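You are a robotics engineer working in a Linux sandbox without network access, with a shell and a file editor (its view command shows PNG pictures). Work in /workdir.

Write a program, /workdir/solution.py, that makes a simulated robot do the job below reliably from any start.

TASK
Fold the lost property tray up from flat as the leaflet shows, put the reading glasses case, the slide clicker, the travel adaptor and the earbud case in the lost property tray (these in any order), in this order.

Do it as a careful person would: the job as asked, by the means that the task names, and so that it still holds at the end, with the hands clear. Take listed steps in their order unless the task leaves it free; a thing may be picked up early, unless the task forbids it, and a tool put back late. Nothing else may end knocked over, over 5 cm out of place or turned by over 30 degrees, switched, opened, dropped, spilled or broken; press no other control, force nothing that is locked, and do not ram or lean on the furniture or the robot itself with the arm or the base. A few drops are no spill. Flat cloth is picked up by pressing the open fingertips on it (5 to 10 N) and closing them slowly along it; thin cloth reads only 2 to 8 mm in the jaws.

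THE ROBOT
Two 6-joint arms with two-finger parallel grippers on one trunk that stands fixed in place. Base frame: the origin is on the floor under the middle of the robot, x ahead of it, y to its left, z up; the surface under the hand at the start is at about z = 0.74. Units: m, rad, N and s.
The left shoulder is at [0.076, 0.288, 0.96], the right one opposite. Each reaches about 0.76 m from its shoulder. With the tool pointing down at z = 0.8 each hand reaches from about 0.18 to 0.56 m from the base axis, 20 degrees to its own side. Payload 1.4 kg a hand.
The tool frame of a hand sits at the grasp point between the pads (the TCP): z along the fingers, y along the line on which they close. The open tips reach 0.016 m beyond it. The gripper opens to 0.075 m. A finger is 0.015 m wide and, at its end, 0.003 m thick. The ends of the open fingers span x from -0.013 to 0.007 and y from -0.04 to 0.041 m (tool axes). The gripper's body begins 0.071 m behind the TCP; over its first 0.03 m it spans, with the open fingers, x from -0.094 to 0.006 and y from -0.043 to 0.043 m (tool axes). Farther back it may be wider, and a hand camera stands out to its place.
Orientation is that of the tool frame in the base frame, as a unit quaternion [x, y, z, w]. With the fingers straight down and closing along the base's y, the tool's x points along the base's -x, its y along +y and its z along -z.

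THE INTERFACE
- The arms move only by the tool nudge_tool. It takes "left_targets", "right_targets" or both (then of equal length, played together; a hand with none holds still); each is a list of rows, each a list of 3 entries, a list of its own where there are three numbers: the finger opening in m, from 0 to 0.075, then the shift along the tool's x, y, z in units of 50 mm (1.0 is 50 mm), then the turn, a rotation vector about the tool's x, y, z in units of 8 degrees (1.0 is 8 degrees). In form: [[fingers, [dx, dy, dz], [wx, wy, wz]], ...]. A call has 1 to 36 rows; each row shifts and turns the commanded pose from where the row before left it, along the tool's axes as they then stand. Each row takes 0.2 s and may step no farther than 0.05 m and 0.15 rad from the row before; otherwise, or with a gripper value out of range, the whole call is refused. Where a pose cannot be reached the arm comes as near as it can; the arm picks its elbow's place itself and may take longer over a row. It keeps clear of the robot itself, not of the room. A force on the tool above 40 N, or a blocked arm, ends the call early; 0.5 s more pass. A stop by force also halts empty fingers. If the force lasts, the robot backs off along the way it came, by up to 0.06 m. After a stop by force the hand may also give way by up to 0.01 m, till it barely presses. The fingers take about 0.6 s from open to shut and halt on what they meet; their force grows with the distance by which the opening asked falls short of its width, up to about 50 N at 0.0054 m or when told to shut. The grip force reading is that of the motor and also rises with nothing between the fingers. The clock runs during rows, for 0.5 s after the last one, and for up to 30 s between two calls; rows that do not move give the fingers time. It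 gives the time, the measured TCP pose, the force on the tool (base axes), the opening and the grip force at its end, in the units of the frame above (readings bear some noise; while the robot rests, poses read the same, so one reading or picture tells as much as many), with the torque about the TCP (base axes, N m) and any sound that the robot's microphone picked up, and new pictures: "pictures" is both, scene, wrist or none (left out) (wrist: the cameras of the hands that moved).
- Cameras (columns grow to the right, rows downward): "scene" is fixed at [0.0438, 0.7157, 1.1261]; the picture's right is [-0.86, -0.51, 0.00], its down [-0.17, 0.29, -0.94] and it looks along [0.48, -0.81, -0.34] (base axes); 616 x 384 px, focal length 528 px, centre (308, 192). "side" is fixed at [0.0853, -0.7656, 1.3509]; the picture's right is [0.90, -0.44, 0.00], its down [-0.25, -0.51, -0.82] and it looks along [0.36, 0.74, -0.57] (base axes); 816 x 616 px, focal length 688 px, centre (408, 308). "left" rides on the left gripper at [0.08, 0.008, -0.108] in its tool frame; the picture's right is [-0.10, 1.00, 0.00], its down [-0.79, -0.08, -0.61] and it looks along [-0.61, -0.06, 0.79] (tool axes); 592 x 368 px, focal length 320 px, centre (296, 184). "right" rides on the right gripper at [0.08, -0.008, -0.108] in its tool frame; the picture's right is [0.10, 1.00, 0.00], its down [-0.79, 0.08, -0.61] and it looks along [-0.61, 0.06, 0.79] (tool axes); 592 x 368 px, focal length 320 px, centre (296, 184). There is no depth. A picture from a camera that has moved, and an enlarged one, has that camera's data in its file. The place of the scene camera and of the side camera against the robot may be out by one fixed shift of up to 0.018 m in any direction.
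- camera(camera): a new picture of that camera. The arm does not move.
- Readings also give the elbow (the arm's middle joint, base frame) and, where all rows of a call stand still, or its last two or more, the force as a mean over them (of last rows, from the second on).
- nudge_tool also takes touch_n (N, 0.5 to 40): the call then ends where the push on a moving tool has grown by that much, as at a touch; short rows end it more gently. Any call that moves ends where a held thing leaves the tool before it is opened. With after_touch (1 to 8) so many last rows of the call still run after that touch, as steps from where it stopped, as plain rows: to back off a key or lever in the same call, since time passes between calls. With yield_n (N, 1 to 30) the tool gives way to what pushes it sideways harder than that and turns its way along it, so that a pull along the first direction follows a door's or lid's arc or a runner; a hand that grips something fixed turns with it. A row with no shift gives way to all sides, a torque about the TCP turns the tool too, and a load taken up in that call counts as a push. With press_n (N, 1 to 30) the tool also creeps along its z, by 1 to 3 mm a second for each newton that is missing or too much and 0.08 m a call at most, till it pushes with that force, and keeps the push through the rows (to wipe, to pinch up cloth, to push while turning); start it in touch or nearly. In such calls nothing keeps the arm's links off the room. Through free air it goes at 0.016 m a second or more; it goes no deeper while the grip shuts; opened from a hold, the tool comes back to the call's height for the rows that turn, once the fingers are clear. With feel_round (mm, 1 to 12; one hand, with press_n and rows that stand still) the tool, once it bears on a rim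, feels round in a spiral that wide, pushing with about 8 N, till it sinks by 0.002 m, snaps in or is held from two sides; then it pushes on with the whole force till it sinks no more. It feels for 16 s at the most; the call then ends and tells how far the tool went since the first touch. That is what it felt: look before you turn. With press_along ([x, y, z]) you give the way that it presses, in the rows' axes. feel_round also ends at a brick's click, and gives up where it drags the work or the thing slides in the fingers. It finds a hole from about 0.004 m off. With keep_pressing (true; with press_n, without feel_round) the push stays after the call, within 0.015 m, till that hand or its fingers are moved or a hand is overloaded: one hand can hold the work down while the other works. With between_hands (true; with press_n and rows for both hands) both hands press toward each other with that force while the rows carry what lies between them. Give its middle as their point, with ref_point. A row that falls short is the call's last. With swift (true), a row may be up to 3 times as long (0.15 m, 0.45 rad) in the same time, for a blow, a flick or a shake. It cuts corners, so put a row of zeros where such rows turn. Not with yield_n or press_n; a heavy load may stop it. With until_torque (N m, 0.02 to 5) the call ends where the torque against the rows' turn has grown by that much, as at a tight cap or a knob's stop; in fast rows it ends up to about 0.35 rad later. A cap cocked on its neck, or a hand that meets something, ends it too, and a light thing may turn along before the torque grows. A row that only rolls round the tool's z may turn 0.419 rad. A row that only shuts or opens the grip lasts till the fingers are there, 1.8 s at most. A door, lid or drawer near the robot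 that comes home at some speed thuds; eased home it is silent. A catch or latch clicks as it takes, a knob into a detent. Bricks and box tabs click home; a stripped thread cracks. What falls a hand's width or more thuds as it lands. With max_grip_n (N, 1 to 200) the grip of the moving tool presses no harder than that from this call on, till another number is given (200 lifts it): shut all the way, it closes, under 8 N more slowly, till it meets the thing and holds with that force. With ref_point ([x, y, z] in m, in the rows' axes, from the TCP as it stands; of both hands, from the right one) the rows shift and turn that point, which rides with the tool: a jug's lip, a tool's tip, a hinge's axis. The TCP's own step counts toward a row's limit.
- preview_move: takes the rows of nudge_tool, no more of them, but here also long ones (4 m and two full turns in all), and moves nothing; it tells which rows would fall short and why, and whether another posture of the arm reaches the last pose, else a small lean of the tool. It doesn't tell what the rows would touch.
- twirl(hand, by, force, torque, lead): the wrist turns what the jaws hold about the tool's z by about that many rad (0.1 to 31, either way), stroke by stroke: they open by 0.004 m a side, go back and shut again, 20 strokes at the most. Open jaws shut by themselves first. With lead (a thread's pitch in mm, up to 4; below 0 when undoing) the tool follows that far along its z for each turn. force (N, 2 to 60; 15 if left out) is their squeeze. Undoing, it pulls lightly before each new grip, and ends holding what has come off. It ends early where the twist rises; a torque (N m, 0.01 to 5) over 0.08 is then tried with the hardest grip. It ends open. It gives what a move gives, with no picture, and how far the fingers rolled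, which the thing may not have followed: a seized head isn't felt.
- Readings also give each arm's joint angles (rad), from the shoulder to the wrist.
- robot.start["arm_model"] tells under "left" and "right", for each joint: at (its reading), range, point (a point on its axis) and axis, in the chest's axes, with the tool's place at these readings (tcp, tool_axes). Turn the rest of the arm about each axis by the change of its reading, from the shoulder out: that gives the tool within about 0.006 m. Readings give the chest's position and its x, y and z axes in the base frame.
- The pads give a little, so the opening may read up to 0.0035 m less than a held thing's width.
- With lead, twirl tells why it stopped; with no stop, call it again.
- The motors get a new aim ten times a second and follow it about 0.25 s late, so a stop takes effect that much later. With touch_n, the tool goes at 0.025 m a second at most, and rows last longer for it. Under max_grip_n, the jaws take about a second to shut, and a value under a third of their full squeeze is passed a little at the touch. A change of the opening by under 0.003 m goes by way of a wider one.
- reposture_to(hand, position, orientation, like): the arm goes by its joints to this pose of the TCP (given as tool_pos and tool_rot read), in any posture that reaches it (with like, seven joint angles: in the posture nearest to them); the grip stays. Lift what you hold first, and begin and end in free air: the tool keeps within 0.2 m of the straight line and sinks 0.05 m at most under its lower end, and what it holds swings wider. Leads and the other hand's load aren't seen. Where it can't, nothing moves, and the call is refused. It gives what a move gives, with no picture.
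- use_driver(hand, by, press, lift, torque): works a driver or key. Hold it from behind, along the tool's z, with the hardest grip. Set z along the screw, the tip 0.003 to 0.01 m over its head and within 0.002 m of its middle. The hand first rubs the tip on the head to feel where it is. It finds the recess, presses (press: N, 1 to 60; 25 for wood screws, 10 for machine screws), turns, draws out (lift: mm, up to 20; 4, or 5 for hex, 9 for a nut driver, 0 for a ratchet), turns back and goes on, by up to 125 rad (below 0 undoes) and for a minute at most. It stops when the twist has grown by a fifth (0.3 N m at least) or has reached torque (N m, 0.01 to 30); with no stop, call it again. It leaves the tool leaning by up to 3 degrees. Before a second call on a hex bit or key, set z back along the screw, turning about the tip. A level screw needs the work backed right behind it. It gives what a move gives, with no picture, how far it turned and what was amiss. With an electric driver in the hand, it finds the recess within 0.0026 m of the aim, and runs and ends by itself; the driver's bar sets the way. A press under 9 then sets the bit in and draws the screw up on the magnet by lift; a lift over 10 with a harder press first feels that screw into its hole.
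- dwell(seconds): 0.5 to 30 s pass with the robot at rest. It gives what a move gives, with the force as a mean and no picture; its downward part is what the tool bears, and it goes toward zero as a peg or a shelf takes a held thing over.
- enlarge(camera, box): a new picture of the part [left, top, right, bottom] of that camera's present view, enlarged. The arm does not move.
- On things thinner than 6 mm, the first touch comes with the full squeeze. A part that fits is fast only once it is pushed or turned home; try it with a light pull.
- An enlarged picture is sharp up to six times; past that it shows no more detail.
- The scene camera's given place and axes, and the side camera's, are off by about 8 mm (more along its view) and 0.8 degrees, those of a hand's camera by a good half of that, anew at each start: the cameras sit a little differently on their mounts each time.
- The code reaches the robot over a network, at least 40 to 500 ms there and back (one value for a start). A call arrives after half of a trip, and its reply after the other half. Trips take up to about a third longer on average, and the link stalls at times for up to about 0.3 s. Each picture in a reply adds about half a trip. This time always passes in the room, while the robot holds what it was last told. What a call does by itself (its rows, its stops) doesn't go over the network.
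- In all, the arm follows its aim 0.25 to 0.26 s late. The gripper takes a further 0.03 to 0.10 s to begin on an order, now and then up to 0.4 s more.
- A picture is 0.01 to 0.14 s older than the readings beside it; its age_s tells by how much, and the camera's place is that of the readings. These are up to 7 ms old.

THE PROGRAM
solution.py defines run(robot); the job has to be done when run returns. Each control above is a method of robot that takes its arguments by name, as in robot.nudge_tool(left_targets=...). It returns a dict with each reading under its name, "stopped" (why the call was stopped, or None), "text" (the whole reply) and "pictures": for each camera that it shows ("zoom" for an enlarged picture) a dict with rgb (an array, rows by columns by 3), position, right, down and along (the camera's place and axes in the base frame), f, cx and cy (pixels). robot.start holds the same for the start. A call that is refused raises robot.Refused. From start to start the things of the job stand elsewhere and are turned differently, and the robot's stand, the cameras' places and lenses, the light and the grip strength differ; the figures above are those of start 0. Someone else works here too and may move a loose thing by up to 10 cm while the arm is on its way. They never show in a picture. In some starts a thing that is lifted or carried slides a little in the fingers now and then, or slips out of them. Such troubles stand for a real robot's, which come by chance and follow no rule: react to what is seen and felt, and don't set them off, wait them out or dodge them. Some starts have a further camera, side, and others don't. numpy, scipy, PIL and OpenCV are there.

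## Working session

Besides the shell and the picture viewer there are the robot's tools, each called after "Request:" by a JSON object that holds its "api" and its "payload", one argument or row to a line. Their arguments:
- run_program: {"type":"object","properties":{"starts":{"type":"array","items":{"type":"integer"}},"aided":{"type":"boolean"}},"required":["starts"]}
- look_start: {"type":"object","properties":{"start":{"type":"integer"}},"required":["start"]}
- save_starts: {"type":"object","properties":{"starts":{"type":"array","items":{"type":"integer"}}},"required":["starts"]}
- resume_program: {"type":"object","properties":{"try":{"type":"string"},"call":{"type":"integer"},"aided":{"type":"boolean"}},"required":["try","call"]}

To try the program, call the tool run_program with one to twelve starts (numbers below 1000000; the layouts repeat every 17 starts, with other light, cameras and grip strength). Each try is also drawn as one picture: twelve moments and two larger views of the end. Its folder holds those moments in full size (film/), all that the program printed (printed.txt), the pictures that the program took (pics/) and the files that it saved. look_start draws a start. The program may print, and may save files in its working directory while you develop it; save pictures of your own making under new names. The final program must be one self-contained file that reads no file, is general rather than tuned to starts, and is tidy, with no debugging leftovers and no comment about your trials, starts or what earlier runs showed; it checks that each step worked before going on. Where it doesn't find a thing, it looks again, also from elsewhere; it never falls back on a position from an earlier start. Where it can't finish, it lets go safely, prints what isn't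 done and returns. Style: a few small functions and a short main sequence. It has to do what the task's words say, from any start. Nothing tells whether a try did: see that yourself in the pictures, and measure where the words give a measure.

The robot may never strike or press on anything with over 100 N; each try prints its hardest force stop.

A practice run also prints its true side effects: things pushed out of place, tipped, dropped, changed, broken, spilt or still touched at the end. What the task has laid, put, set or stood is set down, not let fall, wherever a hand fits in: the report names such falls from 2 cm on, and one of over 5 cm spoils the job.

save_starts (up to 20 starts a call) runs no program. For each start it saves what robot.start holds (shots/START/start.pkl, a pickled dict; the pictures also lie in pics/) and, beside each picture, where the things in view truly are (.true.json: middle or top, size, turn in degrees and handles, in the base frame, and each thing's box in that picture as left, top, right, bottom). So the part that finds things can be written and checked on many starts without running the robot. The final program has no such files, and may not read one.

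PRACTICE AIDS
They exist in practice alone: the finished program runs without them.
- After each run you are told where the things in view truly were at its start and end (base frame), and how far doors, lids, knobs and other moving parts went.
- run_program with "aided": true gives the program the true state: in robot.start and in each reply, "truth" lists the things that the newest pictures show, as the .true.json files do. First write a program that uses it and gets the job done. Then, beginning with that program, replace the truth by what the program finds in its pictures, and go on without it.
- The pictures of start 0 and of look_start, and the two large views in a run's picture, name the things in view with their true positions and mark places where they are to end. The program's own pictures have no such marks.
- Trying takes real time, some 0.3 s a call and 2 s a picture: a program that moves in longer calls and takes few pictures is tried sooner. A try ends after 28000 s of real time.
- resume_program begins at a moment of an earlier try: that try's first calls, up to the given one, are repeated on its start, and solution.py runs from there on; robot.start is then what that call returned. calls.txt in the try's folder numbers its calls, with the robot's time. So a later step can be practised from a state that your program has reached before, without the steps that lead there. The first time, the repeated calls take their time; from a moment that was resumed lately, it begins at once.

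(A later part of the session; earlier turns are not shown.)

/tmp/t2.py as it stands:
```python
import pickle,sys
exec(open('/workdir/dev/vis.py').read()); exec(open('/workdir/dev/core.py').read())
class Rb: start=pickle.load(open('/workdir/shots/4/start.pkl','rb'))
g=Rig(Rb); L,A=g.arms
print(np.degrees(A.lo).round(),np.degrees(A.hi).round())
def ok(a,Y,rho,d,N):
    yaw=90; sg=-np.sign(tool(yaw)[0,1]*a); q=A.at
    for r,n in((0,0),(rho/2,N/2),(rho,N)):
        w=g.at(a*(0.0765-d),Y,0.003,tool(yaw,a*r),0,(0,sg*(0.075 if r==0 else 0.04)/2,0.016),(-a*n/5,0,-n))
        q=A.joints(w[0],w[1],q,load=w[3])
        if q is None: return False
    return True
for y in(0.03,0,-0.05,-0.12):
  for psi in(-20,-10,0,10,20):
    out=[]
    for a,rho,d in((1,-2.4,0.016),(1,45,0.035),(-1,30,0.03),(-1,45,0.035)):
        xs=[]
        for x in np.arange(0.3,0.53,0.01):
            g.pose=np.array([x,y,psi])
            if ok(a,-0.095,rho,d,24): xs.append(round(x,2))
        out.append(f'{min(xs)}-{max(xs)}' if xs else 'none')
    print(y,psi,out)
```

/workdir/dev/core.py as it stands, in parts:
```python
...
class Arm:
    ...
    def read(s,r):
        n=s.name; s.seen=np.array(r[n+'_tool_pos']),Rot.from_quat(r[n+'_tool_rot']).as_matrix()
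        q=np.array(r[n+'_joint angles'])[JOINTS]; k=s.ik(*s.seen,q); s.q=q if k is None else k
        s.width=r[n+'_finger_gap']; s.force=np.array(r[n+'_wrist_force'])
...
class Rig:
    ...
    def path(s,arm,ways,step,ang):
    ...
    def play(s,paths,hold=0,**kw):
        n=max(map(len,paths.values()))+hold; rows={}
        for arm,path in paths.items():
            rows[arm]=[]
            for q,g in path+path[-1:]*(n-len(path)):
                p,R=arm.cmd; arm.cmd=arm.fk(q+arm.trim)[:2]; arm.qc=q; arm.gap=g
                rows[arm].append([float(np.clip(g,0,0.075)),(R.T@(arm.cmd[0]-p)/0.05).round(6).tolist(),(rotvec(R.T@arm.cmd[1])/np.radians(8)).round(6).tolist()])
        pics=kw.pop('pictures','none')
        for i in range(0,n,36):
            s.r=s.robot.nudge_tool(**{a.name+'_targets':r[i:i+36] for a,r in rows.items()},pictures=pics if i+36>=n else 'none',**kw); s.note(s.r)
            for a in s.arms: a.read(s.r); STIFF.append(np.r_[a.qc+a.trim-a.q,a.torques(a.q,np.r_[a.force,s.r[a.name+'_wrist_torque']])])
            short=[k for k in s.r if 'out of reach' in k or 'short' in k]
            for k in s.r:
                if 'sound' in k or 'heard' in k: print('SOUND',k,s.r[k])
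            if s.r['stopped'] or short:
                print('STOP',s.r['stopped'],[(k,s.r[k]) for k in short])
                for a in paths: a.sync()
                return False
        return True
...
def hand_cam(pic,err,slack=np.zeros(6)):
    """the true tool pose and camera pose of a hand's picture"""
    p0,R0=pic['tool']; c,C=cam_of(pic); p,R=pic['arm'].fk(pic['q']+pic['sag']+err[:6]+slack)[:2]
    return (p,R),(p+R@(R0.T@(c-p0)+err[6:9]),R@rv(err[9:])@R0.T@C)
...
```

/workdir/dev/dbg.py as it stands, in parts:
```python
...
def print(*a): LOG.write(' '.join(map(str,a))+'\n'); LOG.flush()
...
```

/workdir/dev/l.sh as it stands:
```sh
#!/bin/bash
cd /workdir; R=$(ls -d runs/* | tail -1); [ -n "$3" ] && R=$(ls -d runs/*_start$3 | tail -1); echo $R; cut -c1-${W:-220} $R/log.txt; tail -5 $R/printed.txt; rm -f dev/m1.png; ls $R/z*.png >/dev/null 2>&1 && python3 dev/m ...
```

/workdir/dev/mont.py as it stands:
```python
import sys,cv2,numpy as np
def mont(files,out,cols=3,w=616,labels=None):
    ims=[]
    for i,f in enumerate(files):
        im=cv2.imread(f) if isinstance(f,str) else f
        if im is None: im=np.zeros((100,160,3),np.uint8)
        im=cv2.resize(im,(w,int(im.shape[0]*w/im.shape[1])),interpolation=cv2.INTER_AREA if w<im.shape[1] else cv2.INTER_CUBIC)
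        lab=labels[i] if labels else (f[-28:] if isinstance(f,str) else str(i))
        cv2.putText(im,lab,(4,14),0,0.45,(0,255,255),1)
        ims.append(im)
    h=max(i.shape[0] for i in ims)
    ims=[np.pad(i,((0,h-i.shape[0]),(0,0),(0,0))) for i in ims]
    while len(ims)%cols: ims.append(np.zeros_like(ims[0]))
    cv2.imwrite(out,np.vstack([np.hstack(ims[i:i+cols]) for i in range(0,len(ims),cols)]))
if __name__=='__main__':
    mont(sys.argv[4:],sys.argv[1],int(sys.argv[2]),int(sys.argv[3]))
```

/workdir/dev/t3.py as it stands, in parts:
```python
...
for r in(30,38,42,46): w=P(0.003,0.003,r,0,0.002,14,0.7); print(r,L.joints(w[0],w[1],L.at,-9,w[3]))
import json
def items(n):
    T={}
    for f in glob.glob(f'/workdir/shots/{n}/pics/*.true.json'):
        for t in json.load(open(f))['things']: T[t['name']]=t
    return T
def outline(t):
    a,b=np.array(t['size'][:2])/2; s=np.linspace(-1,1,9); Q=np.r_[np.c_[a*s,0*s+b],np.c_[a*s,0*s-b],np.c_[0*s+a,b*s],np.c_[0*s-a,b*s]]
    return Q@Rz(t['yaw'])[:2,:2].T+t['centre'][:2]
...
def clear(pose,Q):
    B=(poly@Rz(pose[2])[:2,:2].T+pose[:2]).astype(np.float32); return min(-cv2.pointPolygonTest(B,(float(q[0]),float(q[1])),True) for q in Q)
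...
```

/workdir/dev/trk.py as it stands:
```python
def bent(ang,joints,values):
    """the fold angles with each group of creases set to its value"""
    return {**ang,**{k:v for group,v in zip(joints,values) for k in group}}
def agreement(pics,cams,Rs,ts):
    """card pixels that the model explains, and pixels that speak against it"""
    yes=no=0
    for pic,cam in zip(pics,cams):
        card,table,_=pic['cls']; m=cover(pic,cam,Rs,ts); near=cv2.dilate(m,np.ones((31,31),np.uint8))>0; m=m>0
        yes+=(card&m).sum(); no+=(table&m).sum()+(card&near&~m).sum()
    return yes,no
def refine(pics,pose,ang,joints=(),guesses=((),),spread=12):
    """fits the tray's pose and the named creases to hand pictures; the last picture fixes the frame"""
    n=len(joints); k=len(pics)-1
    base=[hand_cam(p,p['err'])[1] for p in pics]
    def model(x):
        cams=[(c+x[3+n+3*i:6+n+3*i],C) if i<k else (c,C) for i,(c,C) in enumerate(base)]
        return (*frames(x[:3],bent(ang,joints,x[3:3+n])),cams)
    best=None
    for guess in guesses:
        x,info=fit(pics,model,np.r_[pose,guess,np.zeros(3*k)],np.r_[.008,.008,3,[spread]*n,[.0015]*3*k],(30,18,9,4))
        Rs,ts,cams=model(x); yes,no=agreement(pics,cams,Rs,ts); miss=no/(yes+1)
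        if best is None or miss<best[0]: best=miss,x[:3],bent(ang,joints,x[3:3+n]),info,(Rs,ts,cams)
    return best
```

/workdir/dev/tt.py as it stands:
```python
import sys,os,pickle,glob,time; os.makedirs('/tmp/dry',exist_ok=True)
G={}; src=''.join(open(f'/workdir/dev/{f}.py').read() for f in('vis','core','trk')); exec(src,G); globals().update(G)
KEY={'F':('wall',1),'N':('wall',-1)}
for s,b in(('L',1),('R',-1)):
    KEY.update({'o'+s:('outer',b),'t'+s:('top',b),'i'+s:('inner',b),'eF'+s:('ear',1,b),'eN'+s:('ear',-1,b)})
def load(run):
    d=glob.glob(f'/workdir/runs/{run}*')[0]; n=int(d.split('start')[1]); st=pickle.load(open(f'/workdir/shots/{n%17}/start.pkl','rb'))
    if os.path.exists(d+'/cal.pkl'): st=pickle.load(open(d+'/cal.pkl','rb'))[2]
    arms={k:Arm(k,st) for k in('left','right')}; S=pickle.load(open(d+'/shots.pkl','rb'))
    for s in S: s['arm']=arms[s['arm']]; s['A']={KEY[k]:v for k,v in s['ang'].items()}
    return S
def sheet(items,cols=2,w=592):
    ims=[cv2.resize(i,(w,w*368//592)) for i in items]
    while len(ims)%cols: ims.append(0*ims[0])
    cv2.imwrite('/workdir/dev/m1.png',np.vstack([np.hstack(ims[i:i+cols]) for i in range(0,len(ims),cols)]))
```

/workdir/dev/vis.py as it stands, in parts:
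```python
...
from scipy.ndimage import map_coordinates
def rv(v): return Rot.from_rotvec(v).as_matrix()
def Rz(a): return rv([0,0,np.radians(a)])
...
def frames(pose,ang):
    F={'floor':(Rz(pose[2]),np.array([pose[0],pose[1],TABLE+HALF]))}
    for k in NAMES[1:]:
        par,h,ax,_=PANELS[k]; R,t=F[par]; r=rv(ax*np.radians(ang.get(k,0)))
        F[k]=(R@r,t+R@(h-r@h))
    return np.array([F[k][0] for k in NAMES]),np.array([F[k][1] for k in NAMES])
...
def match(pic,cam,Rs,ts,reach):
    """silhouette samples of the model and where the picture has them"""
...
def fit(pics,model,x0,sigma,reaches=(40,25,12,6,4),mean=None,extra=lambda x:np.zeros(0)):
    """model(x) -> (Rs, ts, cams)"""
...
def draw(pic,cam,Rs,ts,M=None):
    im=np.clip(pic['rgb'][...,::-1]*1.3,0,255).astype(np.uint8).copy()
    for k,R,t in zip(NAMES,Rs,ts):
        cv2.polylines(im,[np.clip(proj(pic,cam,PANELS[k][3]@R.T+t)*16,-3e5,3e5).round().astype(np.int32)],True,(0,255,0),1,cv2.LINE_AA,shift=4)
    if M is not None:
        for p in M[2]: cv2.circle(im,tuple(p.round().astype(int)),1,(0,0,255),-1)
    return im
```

Request:
{"api": "resume_program", "payload": {
  "try": "028_start4",
  "call": 13,
  "aided": true
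}}

```text
start 4: the program ran to its end; ended at 486 s after 335 calls; force stops 10, the hardest at 45 N; side effects: none; picture: runs/039_start4/film.png
truly, at the start (base frame, m): lost property tray middle [0.401, -0.001, 0.741], turned 97.0 degrees; reading glasses case middle [0.439, 0.33, 0.756], turned -54.0 degrees; lost property tray inside top [0.397, -0.002, 0.743], turned 97.0 degrees; slide clicker middle [0.426, -0.485, 0.75], turned 120.0 degrees; travel adaptor middle [0.309, -0.352, 0.759], turned -102.0 degrees; earbud case middle [0.292, 0.314, 0.752], turned 23.0 degrees; lost property tray right back ear middle [0.282, 0.14, 0.741], turned to 0.0 degrees (shut 90.0, open 0.0); lost property tray right outer wall middle [0.384, 0.148, 0.741], turned to 0.0 degrees (shut 90.0, open 0.0); lost property tray right wall top middle [0.38, 0.177, 0.741], turned to 0.0 degrees (shut 90.0, open 0.0); lost property tray right inner wall middle [0.377, 0.207, 0.741], turned to 0.0 degrees (shut 90.0, open 0.0); lost property tray back wall middle [0.299, -0.013, 0.741], turned to 0.0 degrees (shut 90.0, open 0.0); lost property tray right front ear middle [0.485, 0.164, 0.741], turned to 0.0 degrees (shut 90.0, open 0.0); lost property tray left back ear middle [0.318, -0.166, 0.741], turned to 0.0 degrees (shut 90.0, open 0.0); lost property tray front wall middle [0.504, 0.011, 0.741], turned to 0.0 degrees (shut 90.0, open 0.0); lost property tray left wall top middle [0.422, -0.18, 0.741], turned to 0.0 degrees (shut 90.0, open 0.0); lost property tray left outer wall middle [0.419, -0.15, 0.741], turned to 0.0 degrees (shut 90.0, open 0.0)
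truly, at the end (base frame, m): lost property tray middle [0.374, -0.03, 0.741], turned 94.0 degrees; reading glasses case middle [0.439, 0.33, 0.756], turned -54.0 degrees; lost property tray inside top [0.37, -0.03, 0.743], turned 94.0 degrees; slide clicker middle [0.426, -0.485, 0.75], turned 120.0 degrees; travel adaptor middle [0.309, -0.352, 0.759], turned -102.0 degrees; earbud case middle [0.292, 0.314, 0.752], turned 23.0 degrees; lost property tray right back ear middle [0.263, 0.118, 0.748], turned to 0.1 degrees (shut 90.0, open 0.0); lost property tray back wall middle [0.272, -0.036, 0.748], turned to 14.6 degrees (shut 90.0, open 0.0); lost property tray right outer wall middle [0.364, 0.12, 0.742], turned to 0.5 degrees (shut 90.0, open 0.0); lost property tray right wall top middle [0.362, 0.15, 0.742], turned to 0.7 degrees (shut 90.0, open 0.0); lost property tray right inner wall middle [0.36, 0.179, 0.747], turned to 10.4 degrees (shut 90.0, open 0.0); lost property tray right front ear middle [0.447, 0.13, 0.766], turned to -0.4 degrees (shut 90.0, open 0.0); lost property tray front wall middle [0.457, -0.024, 0.767], turned to 75.3 degrees (shut 90.0, open 0.0); lost property tray left back ear middle [0.284, -0.19, 0.748], turned to 0.2 degrees (shut 90.0, open 0.0); lost property tray left inner wall middle [0.388, -0.238, 0.747], turned to 10.9 degrees (shut 90.0, open 0.0); lost property tray left wall top middle [0.386, -0.209, 0.742], turned to 0.3 degrees (shut 90.0, open 0.0)
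truly, parts that move: lost property tray right back ear turns from 90 (shut) to 0 (open) degrees: 0 at the start, -0.1 to 1.1 on the way, 0.1 at the end; lost property tray right outer wall turns from 90 (shut) to 0 (open) degrees: 0 at the start, -0.2 to 0.7 on the way, 0.5 at the end; lost property tray right wall top turns from 90 (shut) to 0 (open) degrees: 0 at the start, -1.6 to 13.3 on the way, 0.7 at the end; lost property tray right inner wall turns from 90 (shut) to 0 (open) degrees: 0 at the start, 0 to 34.6 on the way, 10.4 at the end; lost property tray back wall turns from 90 (shut) to 0 (open) degrees: 0 at the start, -0.3 to 30.8 on the way, 14.6 at the end; lost property tray right front ear turns from 90 (shut) to 0 (open) degrees: 0 at the start, -8.5 to 2.4 on the way, -0.4 at the end; lost property tray left back ear turns from 90 (shut) to 0 (open) degrees: 0 at the start, 0 to 0.4 on the way, 0.2 at the end; lost property tray front wall turns from 90 (shut) to 0 (open) degrees: 0 at the start, 0 to 141.8 on the way, 75.3 at the end
```

```bash
cd /workdir; W=200 dev/l.sh 1 800
```

```text
runs/039_start4
  seen 1.6 miss 0.016  | tray 7,0,1 0 tilt 0
iL -0/60/3 -0/59/10 4/59/9 9/58/10 14/58/11 23/53/7 35/52/11
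  seen 13.9 miss 0.017 iL=11.9 tL=0.8 | tray 8,-1,2 0 tilt 0
  seen 3.7 miss 0.015 iL=11.9 tL=0.8 | tray 9,-1,2 0 tilt 0
STOP stopped in row 2 (right hand): the force on the tool passed its limit at 40 N (the readings are from after the stop); the commanded pose is now the measured one []
iR 0/65/0 -0/60/12 4/60/10 9/60/11 14/59/10 23/54/6 33/53/9
  seen 15.6 miss 0.014 iL=11.9 iR=10.9 tL=0.7 tR=0.5 | tray 9,-0,2 0 tilt 0
  seen 34.4 miss 0.025 iL=11.9 iR=10.9 tL=0.7 tR=0.5 | tray 5,-14,2 -0 tilt 0
F 62 0/67/15 9/67/13 19/66/8 3/25/0 3/0/15
  seen 35.1 miss 0.027 F=3.0 iL=11.9 iR=10.9 tL=0.7 tR=0.5 | tray 4,-19,1 -1 tilt 0
STOP stopped in row 3 (left hand): the force on the tool passed its limit at 40 N (the readings are from after the stop); the commanded pose is now the measured one []
F 62 3/68/11 11/67/8 22/66/13 11/60/0 c11/0/0 c11/0/0
  seen 34.3 miss 0.027 F=10.6 eNL=0.3 iL=11.9 iR=10.9 tL=0.6 tR=0.5 | tray 5,-26,2 -0 tilt 0
STOP stopped in row 3 (left hand): the force on the tool passed its limit at 40 N (the readings are from after the stop); the commanded pose is now the measured one []
F 62 12/70/16 22/70/11 34/68/12 45/65/9 23/55/0 c23/0/26 c23/0/26
  seen 38.3 miss 0.039 F=22.7 eNL=0.4 iL=11.9 iR=10.9 tL=0.6 tR=0.5 | tray 5,-33,2 -0 tilt 0
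F 62 23/70/8 35/68/8 46/65/10 58/61/8 54/46/14 62/45/11 70/45/9 78/44/13 85/44/11 c95/31/18 c100/27/22
  seen 54.9 miss 0.062 F=52.4 N=0.3 eFL=-1.2 iL=11.9 iR=10.9 tL=0.6 tR=0.5 | tray 3,-32,1 -1 tilt 0
F 62 64/49/2 89/32/1 103/29/9 112/27/10 119/14/6 c119/2/26 c120/2/26 120/2/60 top142/6/60
  seen 75.3 miss 0.045 F=76.4 N=0.3 eFL=-0.4 eNL=0.6 iL=9.7 iR=10.9 oL=0.7 tL=1.2 tR=0.4 | tray 6,-25,2 0 tilt 0
  seen 0.2 miss 0.026 F=76.4 N=0.3 eFL=-0.4 eNL=0.6 iL=9.7 iR=10.9 oL=0.7 tL=1.2 tR=0.4 | tray 11,-4,2 -0 tilt 0
STOP None [('left hand out of reach, approached as far as the arm can', "row 2 (row 2: the arm would meet the robot's body; short by 0.008 m and 0.035 rad)")]
STOP None [('left hand out of reach, approached as far as the arm can', "row 1 (row 1: the arm would meet the robot's body; short by 0.008 m and 0.017 rad)")]
STOP None [('left hand out of reach, approached as far as the arm can', "row 1 (row 1: the arm would meet the robot's body; short by 0.005 m and 0.017 rad)")]
STOP stopped in row 7 (left hand): the force on the tool passed its limit at 42 N (the readings are from after the stop); the commanded pose is now the measured one []
STOP stopped in row 3 (left hand): the arm was blocked (hand on something outside); the commanded pose is now the measured one []
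N 54 0/70/0 0/57/0 0/26/0
  seen 5.5 miss 0.024 F=76.1 eFL=-0.4 eNL=0.6 eNR=0.3 iL=9.9 iR=10.9 oR=0.3 tL=1.0 tR=0.4 | tray 11,-9,1 -0 tilt 0
STOP None [('left hand out of reach, approached as far as the arm can', "row 3 (row 3: the arm would meet the robot's body; short by 0.009 m and 0.035 rad)")]
STOP None [('left hand out of reach, approached as far as the arm can', "row 1 (row 1: the arm would meet the robot's body; short by 0.01 m and 0.035 rad)")]
STOP stopped in row 5 (left hand): the force on the tool passed its limit at 45 N (the readings are from after the stop); the commanded pose is now the measured one []
N 54 0/62/13 -0/62/0
  seen 5.8 miss 0.025 F=76.0 eFL=-0.4 eNL=1.1 eNR=0.3 iL=9.9 iR=10.9 oR=0.3 tL=1.0 tR=0.4 | tray 12,-10,2 -0 tilt 0
STOP None [('left hand out of reach, approached as far as the arm can', "row 1 (row 1: the arm would meet the robot's body; short by 0.01 m and 0.052 rad)")]
STOP None [('left hand out of reach, approached as far as the arm can', "row 1 (row 1: the arm would meet the robot's body; short by 0.009 m and 0.035 rad)")]
STOP stopped in row 8 (left hand): the force on the tool passed its limit at 40 N (the readings are from after the stop); the commanded pose is now the measured one []
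STOP stopped in row 4 (left hand): the arm was blocked (hand on something outside); the commanded pose is now the measured one []
N 54 0/56/0 0/33/0
  seen 6.1 miss 0.025 F=75.9 eFL=-0.4 eNL=1.0 eNR=0.3 iL=10.0 iR=10.9 oR=0.3 tL=1.0 tR=0.4 | tray 11,-9,1 -0 tilt 0
STOP None [('left hand out of reach, approached as far as the arm can', "row 1 (row 1: the arm would meet the robot's body; short by 0.01 m and 0.035 rad)")]
STOP None [('left hand out of reach, approached as far as the arm can', "row 1 (row 1: the arm would meet the robot's body; short by 0.009 m and 0.035 rad)")]
STOP None [('left hand out of reach, approached as far as the arm can', "row 2 (row 2: the arm would meet the robot's body; short by 0.007 m and 0.035 rad)")]
STOP None [('left hand out of reach, approached as far as the arm can', "row 1 (row 1: the arm would meet the robot's body; short by 0.011 m and 0.017 rad)")]
STOP None [('left hand out of reach, approached as far as the arm can', "row 1 (row 1: the arm would meet the robot's body; short by 0.012 m and 0.017 rad)")]
N 54 0/66/1 0/65/10
  seen -1.2 miss 0.020 F=75.9 N=0.4 eFL=-0.4 eNL=1.0 eNR=0.3 iL=10.0 iR=10.9 tL=1.0 tR=0.4 | tray 13,-3,1 -0 tilt 0
STOP None [('left hand out of reach, approached as far as the arm can', "row 2 (row 2: the arm would meet the robot's body; short by 0.023 m and 0.035 rad)")]
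STOP None [('left hand out of reach, approached as far as the arm can', "row 3 (row 3: the arm would meet the robot's body; short by 0.008 m and 0.017 rad)")]
STOP None [('left hand out of reach, approached as far as the arm can', "row 1 (row 1: the arm would meet the robot's body; short by 0.007 m and 0.017 rad)")]
STOP None [('left hand out of reach, approached as far as the arm can', "row 1 (row 1: the arm would meet the robot's body; short by 0.008 m and 0.017 rad)")]
STOP None [('left hand out of reach, approached as far as the arm can', "row 1 (row 1: the arm would meet the robot's body; short by 0.005 m and 0.017 rad)")]
STOP None [('left hand out of reach, approached as far as the arm can', "row 2 (row 2: the arm would meet the robot's body; short by 0.009 m and 0.035 rad)")]
STOP stopped in row 7 (left hand): the force on the tool passed its limit at 41 N (the readings are from after the stop); the commanded pose is now the measured one []
STOP stopped in row 2 (left hand): the arm was blocked (hand on something outside); the commanded pose is now the measured one [('left hand out of reach, approached as far as the arm can', "row 2 (row
STOP None [('left hand out of reach, approached as far as the arm can', "row 1 (row 1: the arm would meet the robot's body; short by 0.01 m and 0.017 rad)")]
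N 54 0/70/0 0/55/11 1/66/1
  seen 6.0 miss 0.025 F=75.8 N=1.1 eFL=-0.4 eNL=0.9 eNR=0.3 iL=10.0 iR=10.9 tL=0.9 tR=0.4 | tray 12,-8,1 -0 tilt 0
STOP None [('left hand out of reach, approached as far as the arm can', "row 3 (row 3: the arm would meet the robot's body; short by 0.007 m and 0.017 rad)")]
STOP None [('left hand out of reach, approached as far as the arm can', "row 1 (row 1: the arm would meet the robot's body; short by 0.009 m and 0.035 rad)")]
STOP None [('left hand out of reach, approached as far as the arm can', "row 1 (row 1: the arm would meet the robot's body; short by 0.009 m and 0.035 rad)")]
STOP None [('left hand out of reach, approached as far as the arm can', "row 4 (row 4: the arm would meet the robot's body; short by 0.008 m and 0.035 rad)")]
STOP None [('left hand out of reach, approached as far as the arm can', "row 1 (row 1: the arm would meet the robot's body; short by 0.006 m and 0.017 rad)")]
STOP None [('left hand out of reach, approached as far as the arm can', "row 1 (row 1: the arm would meet the robot's body; short by 0.028 m and 0.017 rad)")]
N 54 1/62/4 2/55/16
STOP None [('left hand out of reach, approached as far as the arm can', "row 1 (row 1: the arm would meet the robot's body; short by 0.037 m and 0.087 rad)")]
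STOP None [('left hand out of reach, approached as far as the arm can', "row 1 (row 1: the arm would meet the robot's body; short by 0.037 m and 0.017 rad)")]
  seen -5.1 miss 0.011 F=75.7 N=1.3 eFL=-0.4 eNL=0.8 eNR=0.3 iL=10.1 iR=10.9 oL=0.3 tL=0.9 tR=0.4 | tray 17,1,2 0 tilt 0
STOP None [('left hand out of reach, approached as far as the arm can', "row 1 (row 1: the arm would meet the robot's body; short by 0.022 m and 0.07 rad)")]
STOP None [('left hand out of reach, approached as far as the arm can', "row 1 (row 1: the arm would meet the robot's body; short by 0.015 m and 0.07 rad)")]
STOP None [('left hand out of reach, approached as far as the arm can', "row 1 (row 1: the arm would meet the robot's body; short by 0.011 m and 0.052 rad)")]
STOP stopped in row 3 (left hand): the force on the tool passed its limit at 40 N (the readings are from after the stop); the commanded pose is now the measured one []
STOP None [('left hand out of reach, approached as far as the arm can', "row 1 (row 1: the arm would meet the robot's body; short by 0.007 m and 0.017 rad)")]
STOP None [('left hand out of reach, approached as far as the arm can', "row 1 (row 1: the arm would meet the robot's body; short by 0.008 m and 0.017 rad)")]
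STOP None [('left hand out of reach, approached as far as the arm can', "row 1 (row 1: the arm would meet the robot's body; short by 0.009 m and 0.017 rad)")]
STOP None [('left hand out of reach, approached as far as the arm can', "row 1 (row 1: the arm would meet the robot's body; short by 0.005 m and 0.017 rad)")]
STOP None [('left hand out of reach, approached as far as the arm can', "row 3 (row 3: the arm would meet the robot's body; short by 0.008 m and 0.035 rad)")]
STOP None [('left hand out of reach, approached as far as the arm can', "row 1 (row 1: the arm would meet the robot's body; short by 0.011 m and 0.017 rad)")]
N 54 1/70/0 1/52/10 2/52/9
  seen 4.1 miss 0.026 F=75.7 N=1.1 eFL=-0.4 eNL=0.8 eNR=0.3 iL=10.2 iR=10.9 tL=0.8 tR=0.3 | tray 13,-0,1 -0 tilt 0
STOP None [('left hand out of reach, approached as far as the arm can', "row 1 (row 1: the arm would meet the robot's body; short by 0.004 m and 0.017 rad)")]
STOP None [('left hand out of reach, approached as far as the arm can', "row 1 (row 1: the arm would meet the robot's body; short by 0.01 m and 0.035 rad)")]
STOP None [('left hand out of reach, approached as far as the arm can', "row 1 (row 1: the arm would meet the robot's body; short by 0.01 m and 0.035 rad)")]
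N 54 1/66/12 10/64/10 3/47/0 3/25/0 3/0/45
  seen 8.0 miss 0.031 F=75.6 N=2.9 eFL=-0.4 eNL=0.8 eNR=0.3 iL=10.2 iR=10.9 tL=0.8 tR=0.3 | tray 13,-7,1 -0 tilt 0
STOP None [('left hand out of reach, approached as far as the arm can', "row 2 (row 2: the arm would meet the robot's body; short by 0.017 m and 0.017 rad)")]
STOP None [('left hand out of reach, approached as far as the arm can', "row 1 (row 1: the arm would meet the robot's body; short by 0.009 m and 0.07 rad)")]
STOP None [('left hand out of reach, approached as far as the arm can', "row 1 (row 1: the arm would meet the robot's body; short by 0.021 m and 0.07 rad)")]
STOP None [('left hand out of reach, approached as far as the arm can', "row 1 (row 1: the arm would meet the robot's body; short by 0.016 m and 0.017 rad)")]
STOP None [('left hand out of reach, approached as far as the arm can', "row 1 (row 1: the arm would meet the robot's body; short by 0.008 m and 0.035 rad)")]
STOP None [('left hand out of reach, approached as far as the arm can', "row 1 (row 1: the arm would meet the robot's body; short by 0.008 m and 0.017 rad)")]
STOP None [('left hand out of reach, approached as far as the arm can', "row 2 (row 2: the arm would meet the robot's body; short by 0.003 m and 0.0 rad)")]
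N 54 3/57/0 2/20/0
STOP None [('left hand out of reach, approached as far as the arm can', "row 5 (row 5: the arm would meet the robot's body; short by 0.01 m and 0.035 rad)")]
  seen 0.7 miss 0.025 F=75.6 N=2.6 eFL=-0.4 eNL=0.8 eNR=0.3 iL=10.2 iR=10.9 oL=0.4 tL=0.8 tR=0.3 | tray 13,-3,1 -1 tilt 0
STOP None [('left hand out of reach, approached as far as the arm can', "row 1 (row 1: the arm would meet the robot's body; short by 0.02 m and 0.052 rad)")]
STOP None [('left hand out of reach, approached as far as the arm can', "row 1 (row 1: the arm would meet the robot's body; short by 0.026 m and 0.052 rad)")]
STOP None [('left hand out of reach, approached as far as the arm can', "row 1 (row 1: the arm would meet the robot's body; short by 0.026 m and 0.052 rad)")]
STOP None [('left hand out of reach, approached as far as the arm can', "row 1 (row 1: the arm would meet the robot's body; short by 0.024 m and 0.017 rad)")]
STOP None [('left hand out of reach, approached as far as the arm can', "row 1 (row 1: the arm would meet the robot's body; short by 0.006 m and 0.017 rad)")]
STOP None [('left hand out of reach, approached as far as the arm can', "row 1 (row 1: the arm would meet the robot's body; short by 0.008 m and 0.017 rad)")]
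STOP None [('left hand out of reach, approached as far as the arm can', "row 1 (row 1: the arm would meet the robot's body; short by 0.005 m and 0.017 rad)")]
STOP None [('left hand out of reach, approached as far as the arm can', "row 2 (row 2: the arm would meet the robot's body; short by 0.005 m and 0.017 rad)")]
STOP None [('left hand out of reach, approached as far as the arm can', "row 2 (row 2: the arm would meet the robot's body; short by 0.01 m and 0.0 rad)")]
N 54 3/69/0 3/44/0 2/11/0
  seen 1.0 miss 0.018 F=75.5 N=2.5 eFL=-0.4 eNR=0.3 iL=10.3 iR=10.9 oL=0.3 tL=0.8 tR=0.3 | tray 11,-2,1 -1 tilt 0
STOP stopped in row 1 (left hand): the force on the tool passed its limit at 42 N (the readings are from after the stop); the commanded pose is now the measured one []
STOP None [('left hand out of reach, approached as far as the arm can', "row 3 (row 3: the arm would meet the robot's body; short by 0.005 m and 0.017 rad)")]
STOP stopped in row 7 (left hand): the force on the tool passed its limit at 45 N (the readings are from after the stop); the commanded pose is now the measured one []
STOP stopped in row 2 (left hand): the arm was blocked (hand on something outside); the commanded pose is now the measured one []
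STOP None [('left hand out of reach, approached as far as the arm can', "row 1 (row 1: the arm would meet the robot's body; short by 0.003 m and 0.0 rad)")]
N 54 3/60/3 3/50/10 3/50/0
  seen 7.5 miss 0.024 F=75.4 N=3.1 eFL=-0.4 eNR=0.3 iL=10.3 iR=10.9 oL=0.3 tL=0.7 tR=0.3 | tray 12,-8,1 0 tilt 0
N 54 3/64/16 12/64/14 21/63/10 31/61/8 15/49/0 15/21/0 15/0/46
```

```bash
cd /workdir; python3 - <<'EOF'
s=open('/workdir/dev/core.py').read()
s=s.replace("print('STOP',s.r['stopped'],[(k,s.r[k]) for k in short])","print('STOP',(s.r['stopped'] or '').split('): ')[-1][:30],[s.r[k].split(':')[1][:34] for k in short])")
open('/workdir/dev/core.py','w').write(s)
EOF
cat > dev/t4.py <<'EOF'
exec(open('/workdir/dev/tt.py').read())
def load2(run,cal='/workdir/runs/028_start4/cal.pkl'):
    d=glob.glob(f'/workdir/runs/{run}*')[0]; st=pickle.load(open(d+'/cal.pkl' if os.path.exists(d+'/cal.pkl') else cal,'rb'))[2]; arms={k:Arm(k,st) for k in('left','right')}
    S=pickle.load(open(d+'/shots.pkl','rb'))
    for s in S:
        for p in s[0]: p['arm']=arms[p['arm']]
    return S
if __name__=='__main__':
    S=load2(sys.argv[1]); out=[]
    for i in map(int,sys.argv[2:]):
        pics,pose,ang,tr=S[i][:4]
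        for p in pics:
            cam=hand_cam(p,p['err'])[1]; Rs,ts=frames(pose,ang); out.append(draw(p,cam,Rs,ts,match(p,cam,Rs,ts,4)))
    sheet(out,2,520)
EOF
python3 dev/t4.py 039 4 10
```

```text
(no output)
```

View /workdir/dev/m1.png

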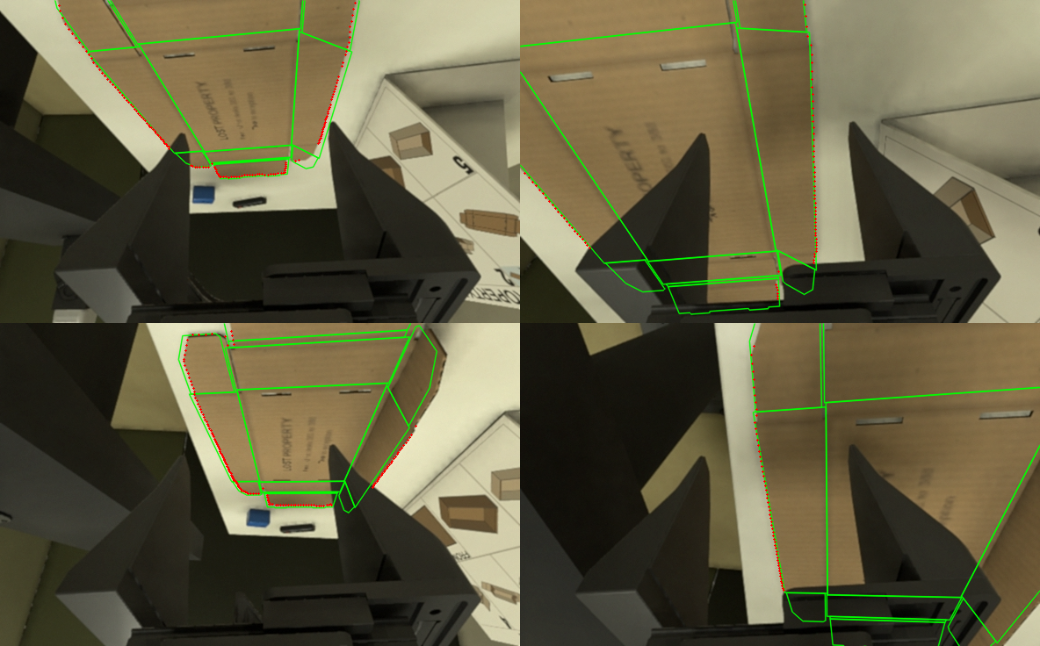

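```bash
cd /workdir; python3 - <<'EOF'
s=open('/workdir/dev/trk.py').read().split('def refine')[0]
s+='''def refine(pics,pose,ang,joints=(),guesses=((),),spread=12,reaches=(30,18,9,4)):
    """fits the tray's pose and the named creases to hand pictures; the last picture fixes the frame"""
    n=len(joints); k=len(pics); base=[hand_cam(p,p['err']) for p in pics]
    def model(x):
        cams=[]
        for ((t,_),(c,C)),e in zip(base,x[3+n:].reshape(k,6)): r=rv(e[3:]); cams.append((t+e[:3]+r@(c-t),r@C))
        return (*frames(x[:3],bent(ang,joints,x[3:3+n])),cams)
    sd=np.r_[.015,.015,4,[spread]*n,[.006,.006,.005,.02,.02,.02]*(k-1),.0003,.0003,.004,.02,.02,.004]; best=None
    for guess in guesses:
        x,info=fit(pics,model,np.r_[pose,guess,np.zeros(6*k)],sd,reaches)
        Rs,ts,cams=model(x); yes,no=agreement(pics,cams,Rs,ts); miss=no/(yes+1)
        if best is None or miss<best[0]: best=miss,x[:3],bent(ang,joints,x[3:3+n]),info,(Rs,ts,cams),x
    return best
'''
open('/workdir/dev/trk.py','w').write(s)
s=open('/workdir/dev/vis.py').read()
s=s.replace("def rv(v): return Rot.from_rotvec(v).as_matrix()","def rv(v): return cv2.Rodrigues(np.array(v,float))[0]")
open('/workdir/dev/vis.py','w').write(s)
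EOF
cat > dev/t5.py <<'EOF'
import sys; A=sys.argv; sys.argv=A[:1]; __name__='x'; exec(open('/workdir/dev/t4.py').read()); np.set_printoptions(precision=1,suppress=True)
S=load2(A[1]); pose=np.array([0.393,-0.002,7.])
for i,(pics,p0,ang,tr,*_) in enumerate(S[4:int(A[2])]):
    a=1 if tr['F']<70 or abs(pics[1]['position'][0]-p0[0]-0.1)<0.05 else -1; t=time.time(); ang={KEY[k]:v for k,v in tr.items()}
    miss,pose,an,info,_,x=refine(pics,np.r_[p0[0],pose[1],p0[2]],ang,[[('wall',a)]],[(k,) for k in(0,15,30,50,75)])
    print(a,round(tr['F' if a>0 else 'N']),round(an['wall',a],1),round(miss,3),pose*[1e3,1e3,1],x[4:]*np.tile([1e3]*3+[57]*3,2),round(time.time()-t,1))
EOF
python3 dev/t5.py 039 13
```

```text
1 0 -1.8 0.017 [390.4  -3.1   7.2] [-1.1 -3.3 -1.2 -0.9  0.3  0.2  0.   0.   2.1 -0.4  0.3 -0. ] 0.2
1 3 2.3 0.019 [395.8   0.2   6.6] [-1.6 -1.9 -1.  -1.   0.2 -0.   0.   0.   1.2 -0.4  0.6 -0. ] 0.2
1 11 11.2 0.017 [394.7   2.1   6.1] [-3.6 -0.1  0.1 -1.   0.   0.1  0.  -0.   1.7 -0.4  0.5 -0. ] 0.2
1 23 25.4 0.016 [388.6  -3.    7.1] [-3.1 -1.1  0.3 -1.1 -0.1  0.3  0.   0.   1.7 -0.6  0.3 -0. ] 0.2
1 52 53.3 0.037 [371.3  -8.    8. ] [ 2.5  1.2 -1.  -1.2  0.   0.3 -0.  -0.  -0.3 -0.3 -0.2 -0. ] 0.2
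1 76 74.4 0.025 [371.5 -26.2   7. ] [ 4.  -7.7  1.5 -0.9  0.2  0.1 -0.   0.  -0.2 -0.2 -0.1 -0. ] 0.2
-1 0 -0.7 0.014 [365.1 -21.6   6.8] [-3.2 -5.  -2.7 -0.8  0.3 -0.2  0.   0.  -3.   0.5  0.3  0. ] 0.2
-1 0 -0.7 0.016 [363.3 -19.5   5.3] [-4.3 -3.6 -2.8 -0.5  0.1 -0.1  0.   0.  -2.6  0.6  0.5 -0. ] 0.2
-1 0 0.2 0.014 [352.7 -19.6   6.6] [-3.8 -2.6 -2.1 -0.7  0.3 -0.2  0.   0.  -2.6  0.5  0.5 -0. ] 0.2
```

```bash
cd /workdir; cat > dev/t6.py <<'EOF'
__name__='x'; src=open('/workdir/dev/t3.py').read(); exec(src[:src.index('np.set_print')]); exec(src[src.index('import json'):])
for n in range(17):
    T=items(n); t=T['lost property tray']; p=np.r_[t['centre'][:2],t['yaw']%180-90]; q=np.array([0.385,np.clip(p[1],-0.05,0.05),0]); out=[]
    for k,v in T.items():
        if 'tray' in k: continue
        Q=outline(v); c=min(clear(p+(q-p)*f,Q) for f in np.linspace(0,1,9)); l=np.array(v['centre'][:2])-q[:2]
        out.append(f"{k.split()[0][:3]}({v['centre'][0]:.2f},{v['centre'][1]:.2f},{v['yaw']:.0f}){c*1e3:.0f}")
    print(n,p.round(2).tolist(),*sorted(out))
EOF
python3 dev/t6.py
```

```text
Traceback (most recent call last):
  File "/workdir/dev/t6.py", line 1, in <module>
    __name__='x'; src=open('/workdir/dev/t3.py').read(); exec(src[:src.index('np.set_print')]); exec(src[src.index('import json'):])
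                                                                                                         ~~~~~~~~~^^^^^^^^^^^^^^^
ValueError: substring not found
```

```bash
cd /workdir; head -c 300 dev/t3.py; sed -i "1s#.*#__name__='x'; exec(open('/workdir/dev/vis.py').read()); import glob,json; src=open('/workdir/dev/t3.py').read(); exec(src[src.index('def items'):])#" dev/t6.py; python3 dev/t6.py
```

```text
exec(open('/workdir/dev/t2.py').read().split('for psi in')[0])
np.set_printoptions(precision=2,suppress=True); L,R=g.arms; print(L.lo,L.hi)
g.pose=np.array([0.42,0,0.]); P=Edge(g,L,(0.0765,0.095),(1,0),'')
for w in(P(0.014,0.07,-2.4,0.075),P(0.014,0.03,-2.4,0.075),P(0.014,0.003,-2.4,0.075,down=24,M=0 [0.44, -0.13, -10.0] ear(0.32,0.28,-13)64 rea(0.51,0.19,59)7 sli(0.69,-0.33,-48)110 tra(0.38,-0.40,-49)9
1 [0.39, -0.07, 19.0] ear(0.56,0.30,137)136 rea(0.35,0.26,164)11 sli(0.45,-0.34,89)9 tra(0.39,-0.46,119)107
2 [0.32, 0.03, -22.0] ear(0.24,0.23,-131)0 rea(0.38,0.40,-54)67 sli(0.53,-0.23,-57)42 tra(0.41,-0.38,124)128
3 [0.38, -0.02, 17.0] ear(0.29,0.28,-68)39 rea(0.57,0.29,-27)71 sli(0.44,-0.31,-66)25 tra(0.34,-0.36,-133)66
4 [0.4, -0.0, 7.0] ear(0.29,0.31,23)59 rea(0.44,0.33,-54)35 sli(0.43,-0.48,120)207 tra(0.31,-0.35,-102)92
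5 [0.52, -0.03, -21.0] ear(0.36,0.22,-16)-24 rea(0.49,0.34,-113)67 sli(0.53,-0.33,32)14 tra(0.38,-0.29,-9)-4
6 [0.43, 0.12, -20.0] ear(0.33,0.38,48)43 rea(0.57,0.42,-70)43 sli(0.60,-0.18,-5)79 tra(0.46,-0.31,-87)98
7 [0.38, -0.05, 14.0] ear(0.22,0.22,-16)25 rea(0.58,0.21,-90)48 sli(0.36,-0.38,137)43 tra(0.31,-0.50,-142)175
8 [0.41, -0.04, -17.0] ear(0.32,0.35,34)117 rea(0.44,0.47,-33)198 sli(0.55,-0.24,-83)0 tra(0.30,-0.33,-121)36
9 [0.34, 0.12, 15.0] ear(0.25,0.46,92)75 rea(0.37,0.54,-35)105 sli(0.34,-0.37,92)168 tra(0.50,-0.25,161)48
10 [0.41, -0.13, -6.0] ear(0.41,0.22,-129)-6 rea(0.66,0.29,169)152 sli(0.44,-0.42,-132)7 tra(0.34,-0.48,-158)82
11 [0.37, 0.01, 16.0] ear(0.22,0.30,58)47 rea(0.39,0.39,-175)74 sli(0.33,-0.40,-16)109 tra(0.24,-0.32,21)86
12 [0.48, -0.04, 1.0] ear(0.40,0.29,146)64 rea(0.54,0.36,128)111 sli(0.39,-0.47,-13)133 tra(0.44,-0.35,31)36
13 [0.4, -0.04, -9.0] ear(0.57,0.22,41)49 rea(0.55,0.39,-72)155 sli(0.45,-0.44,-103)128 tra(0.39,-0.33,-71)20
14 [0.35, -0.08, -2.0] ear(0.22,0.34,172)139 rea(0.43,0.28,42)31 sli(0.26,-0.42,-127)76 tra(0.33,-0.53,-86)180
15 [0.45, -0.06, 23.0] ear(0.47,0.30,50)79 rea(0.62,0.31,116)136 sli(0.52,-0.47,116)145 tra(0.44,-0.36,-74)28
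16 [0.33, 0.04, -2.0] ear(0.24,0.39,-98)83 rea(0.37,0.38,9)37 sli(0.57,-0.26,104)84 tra(0.30,-0.32,51)87
```

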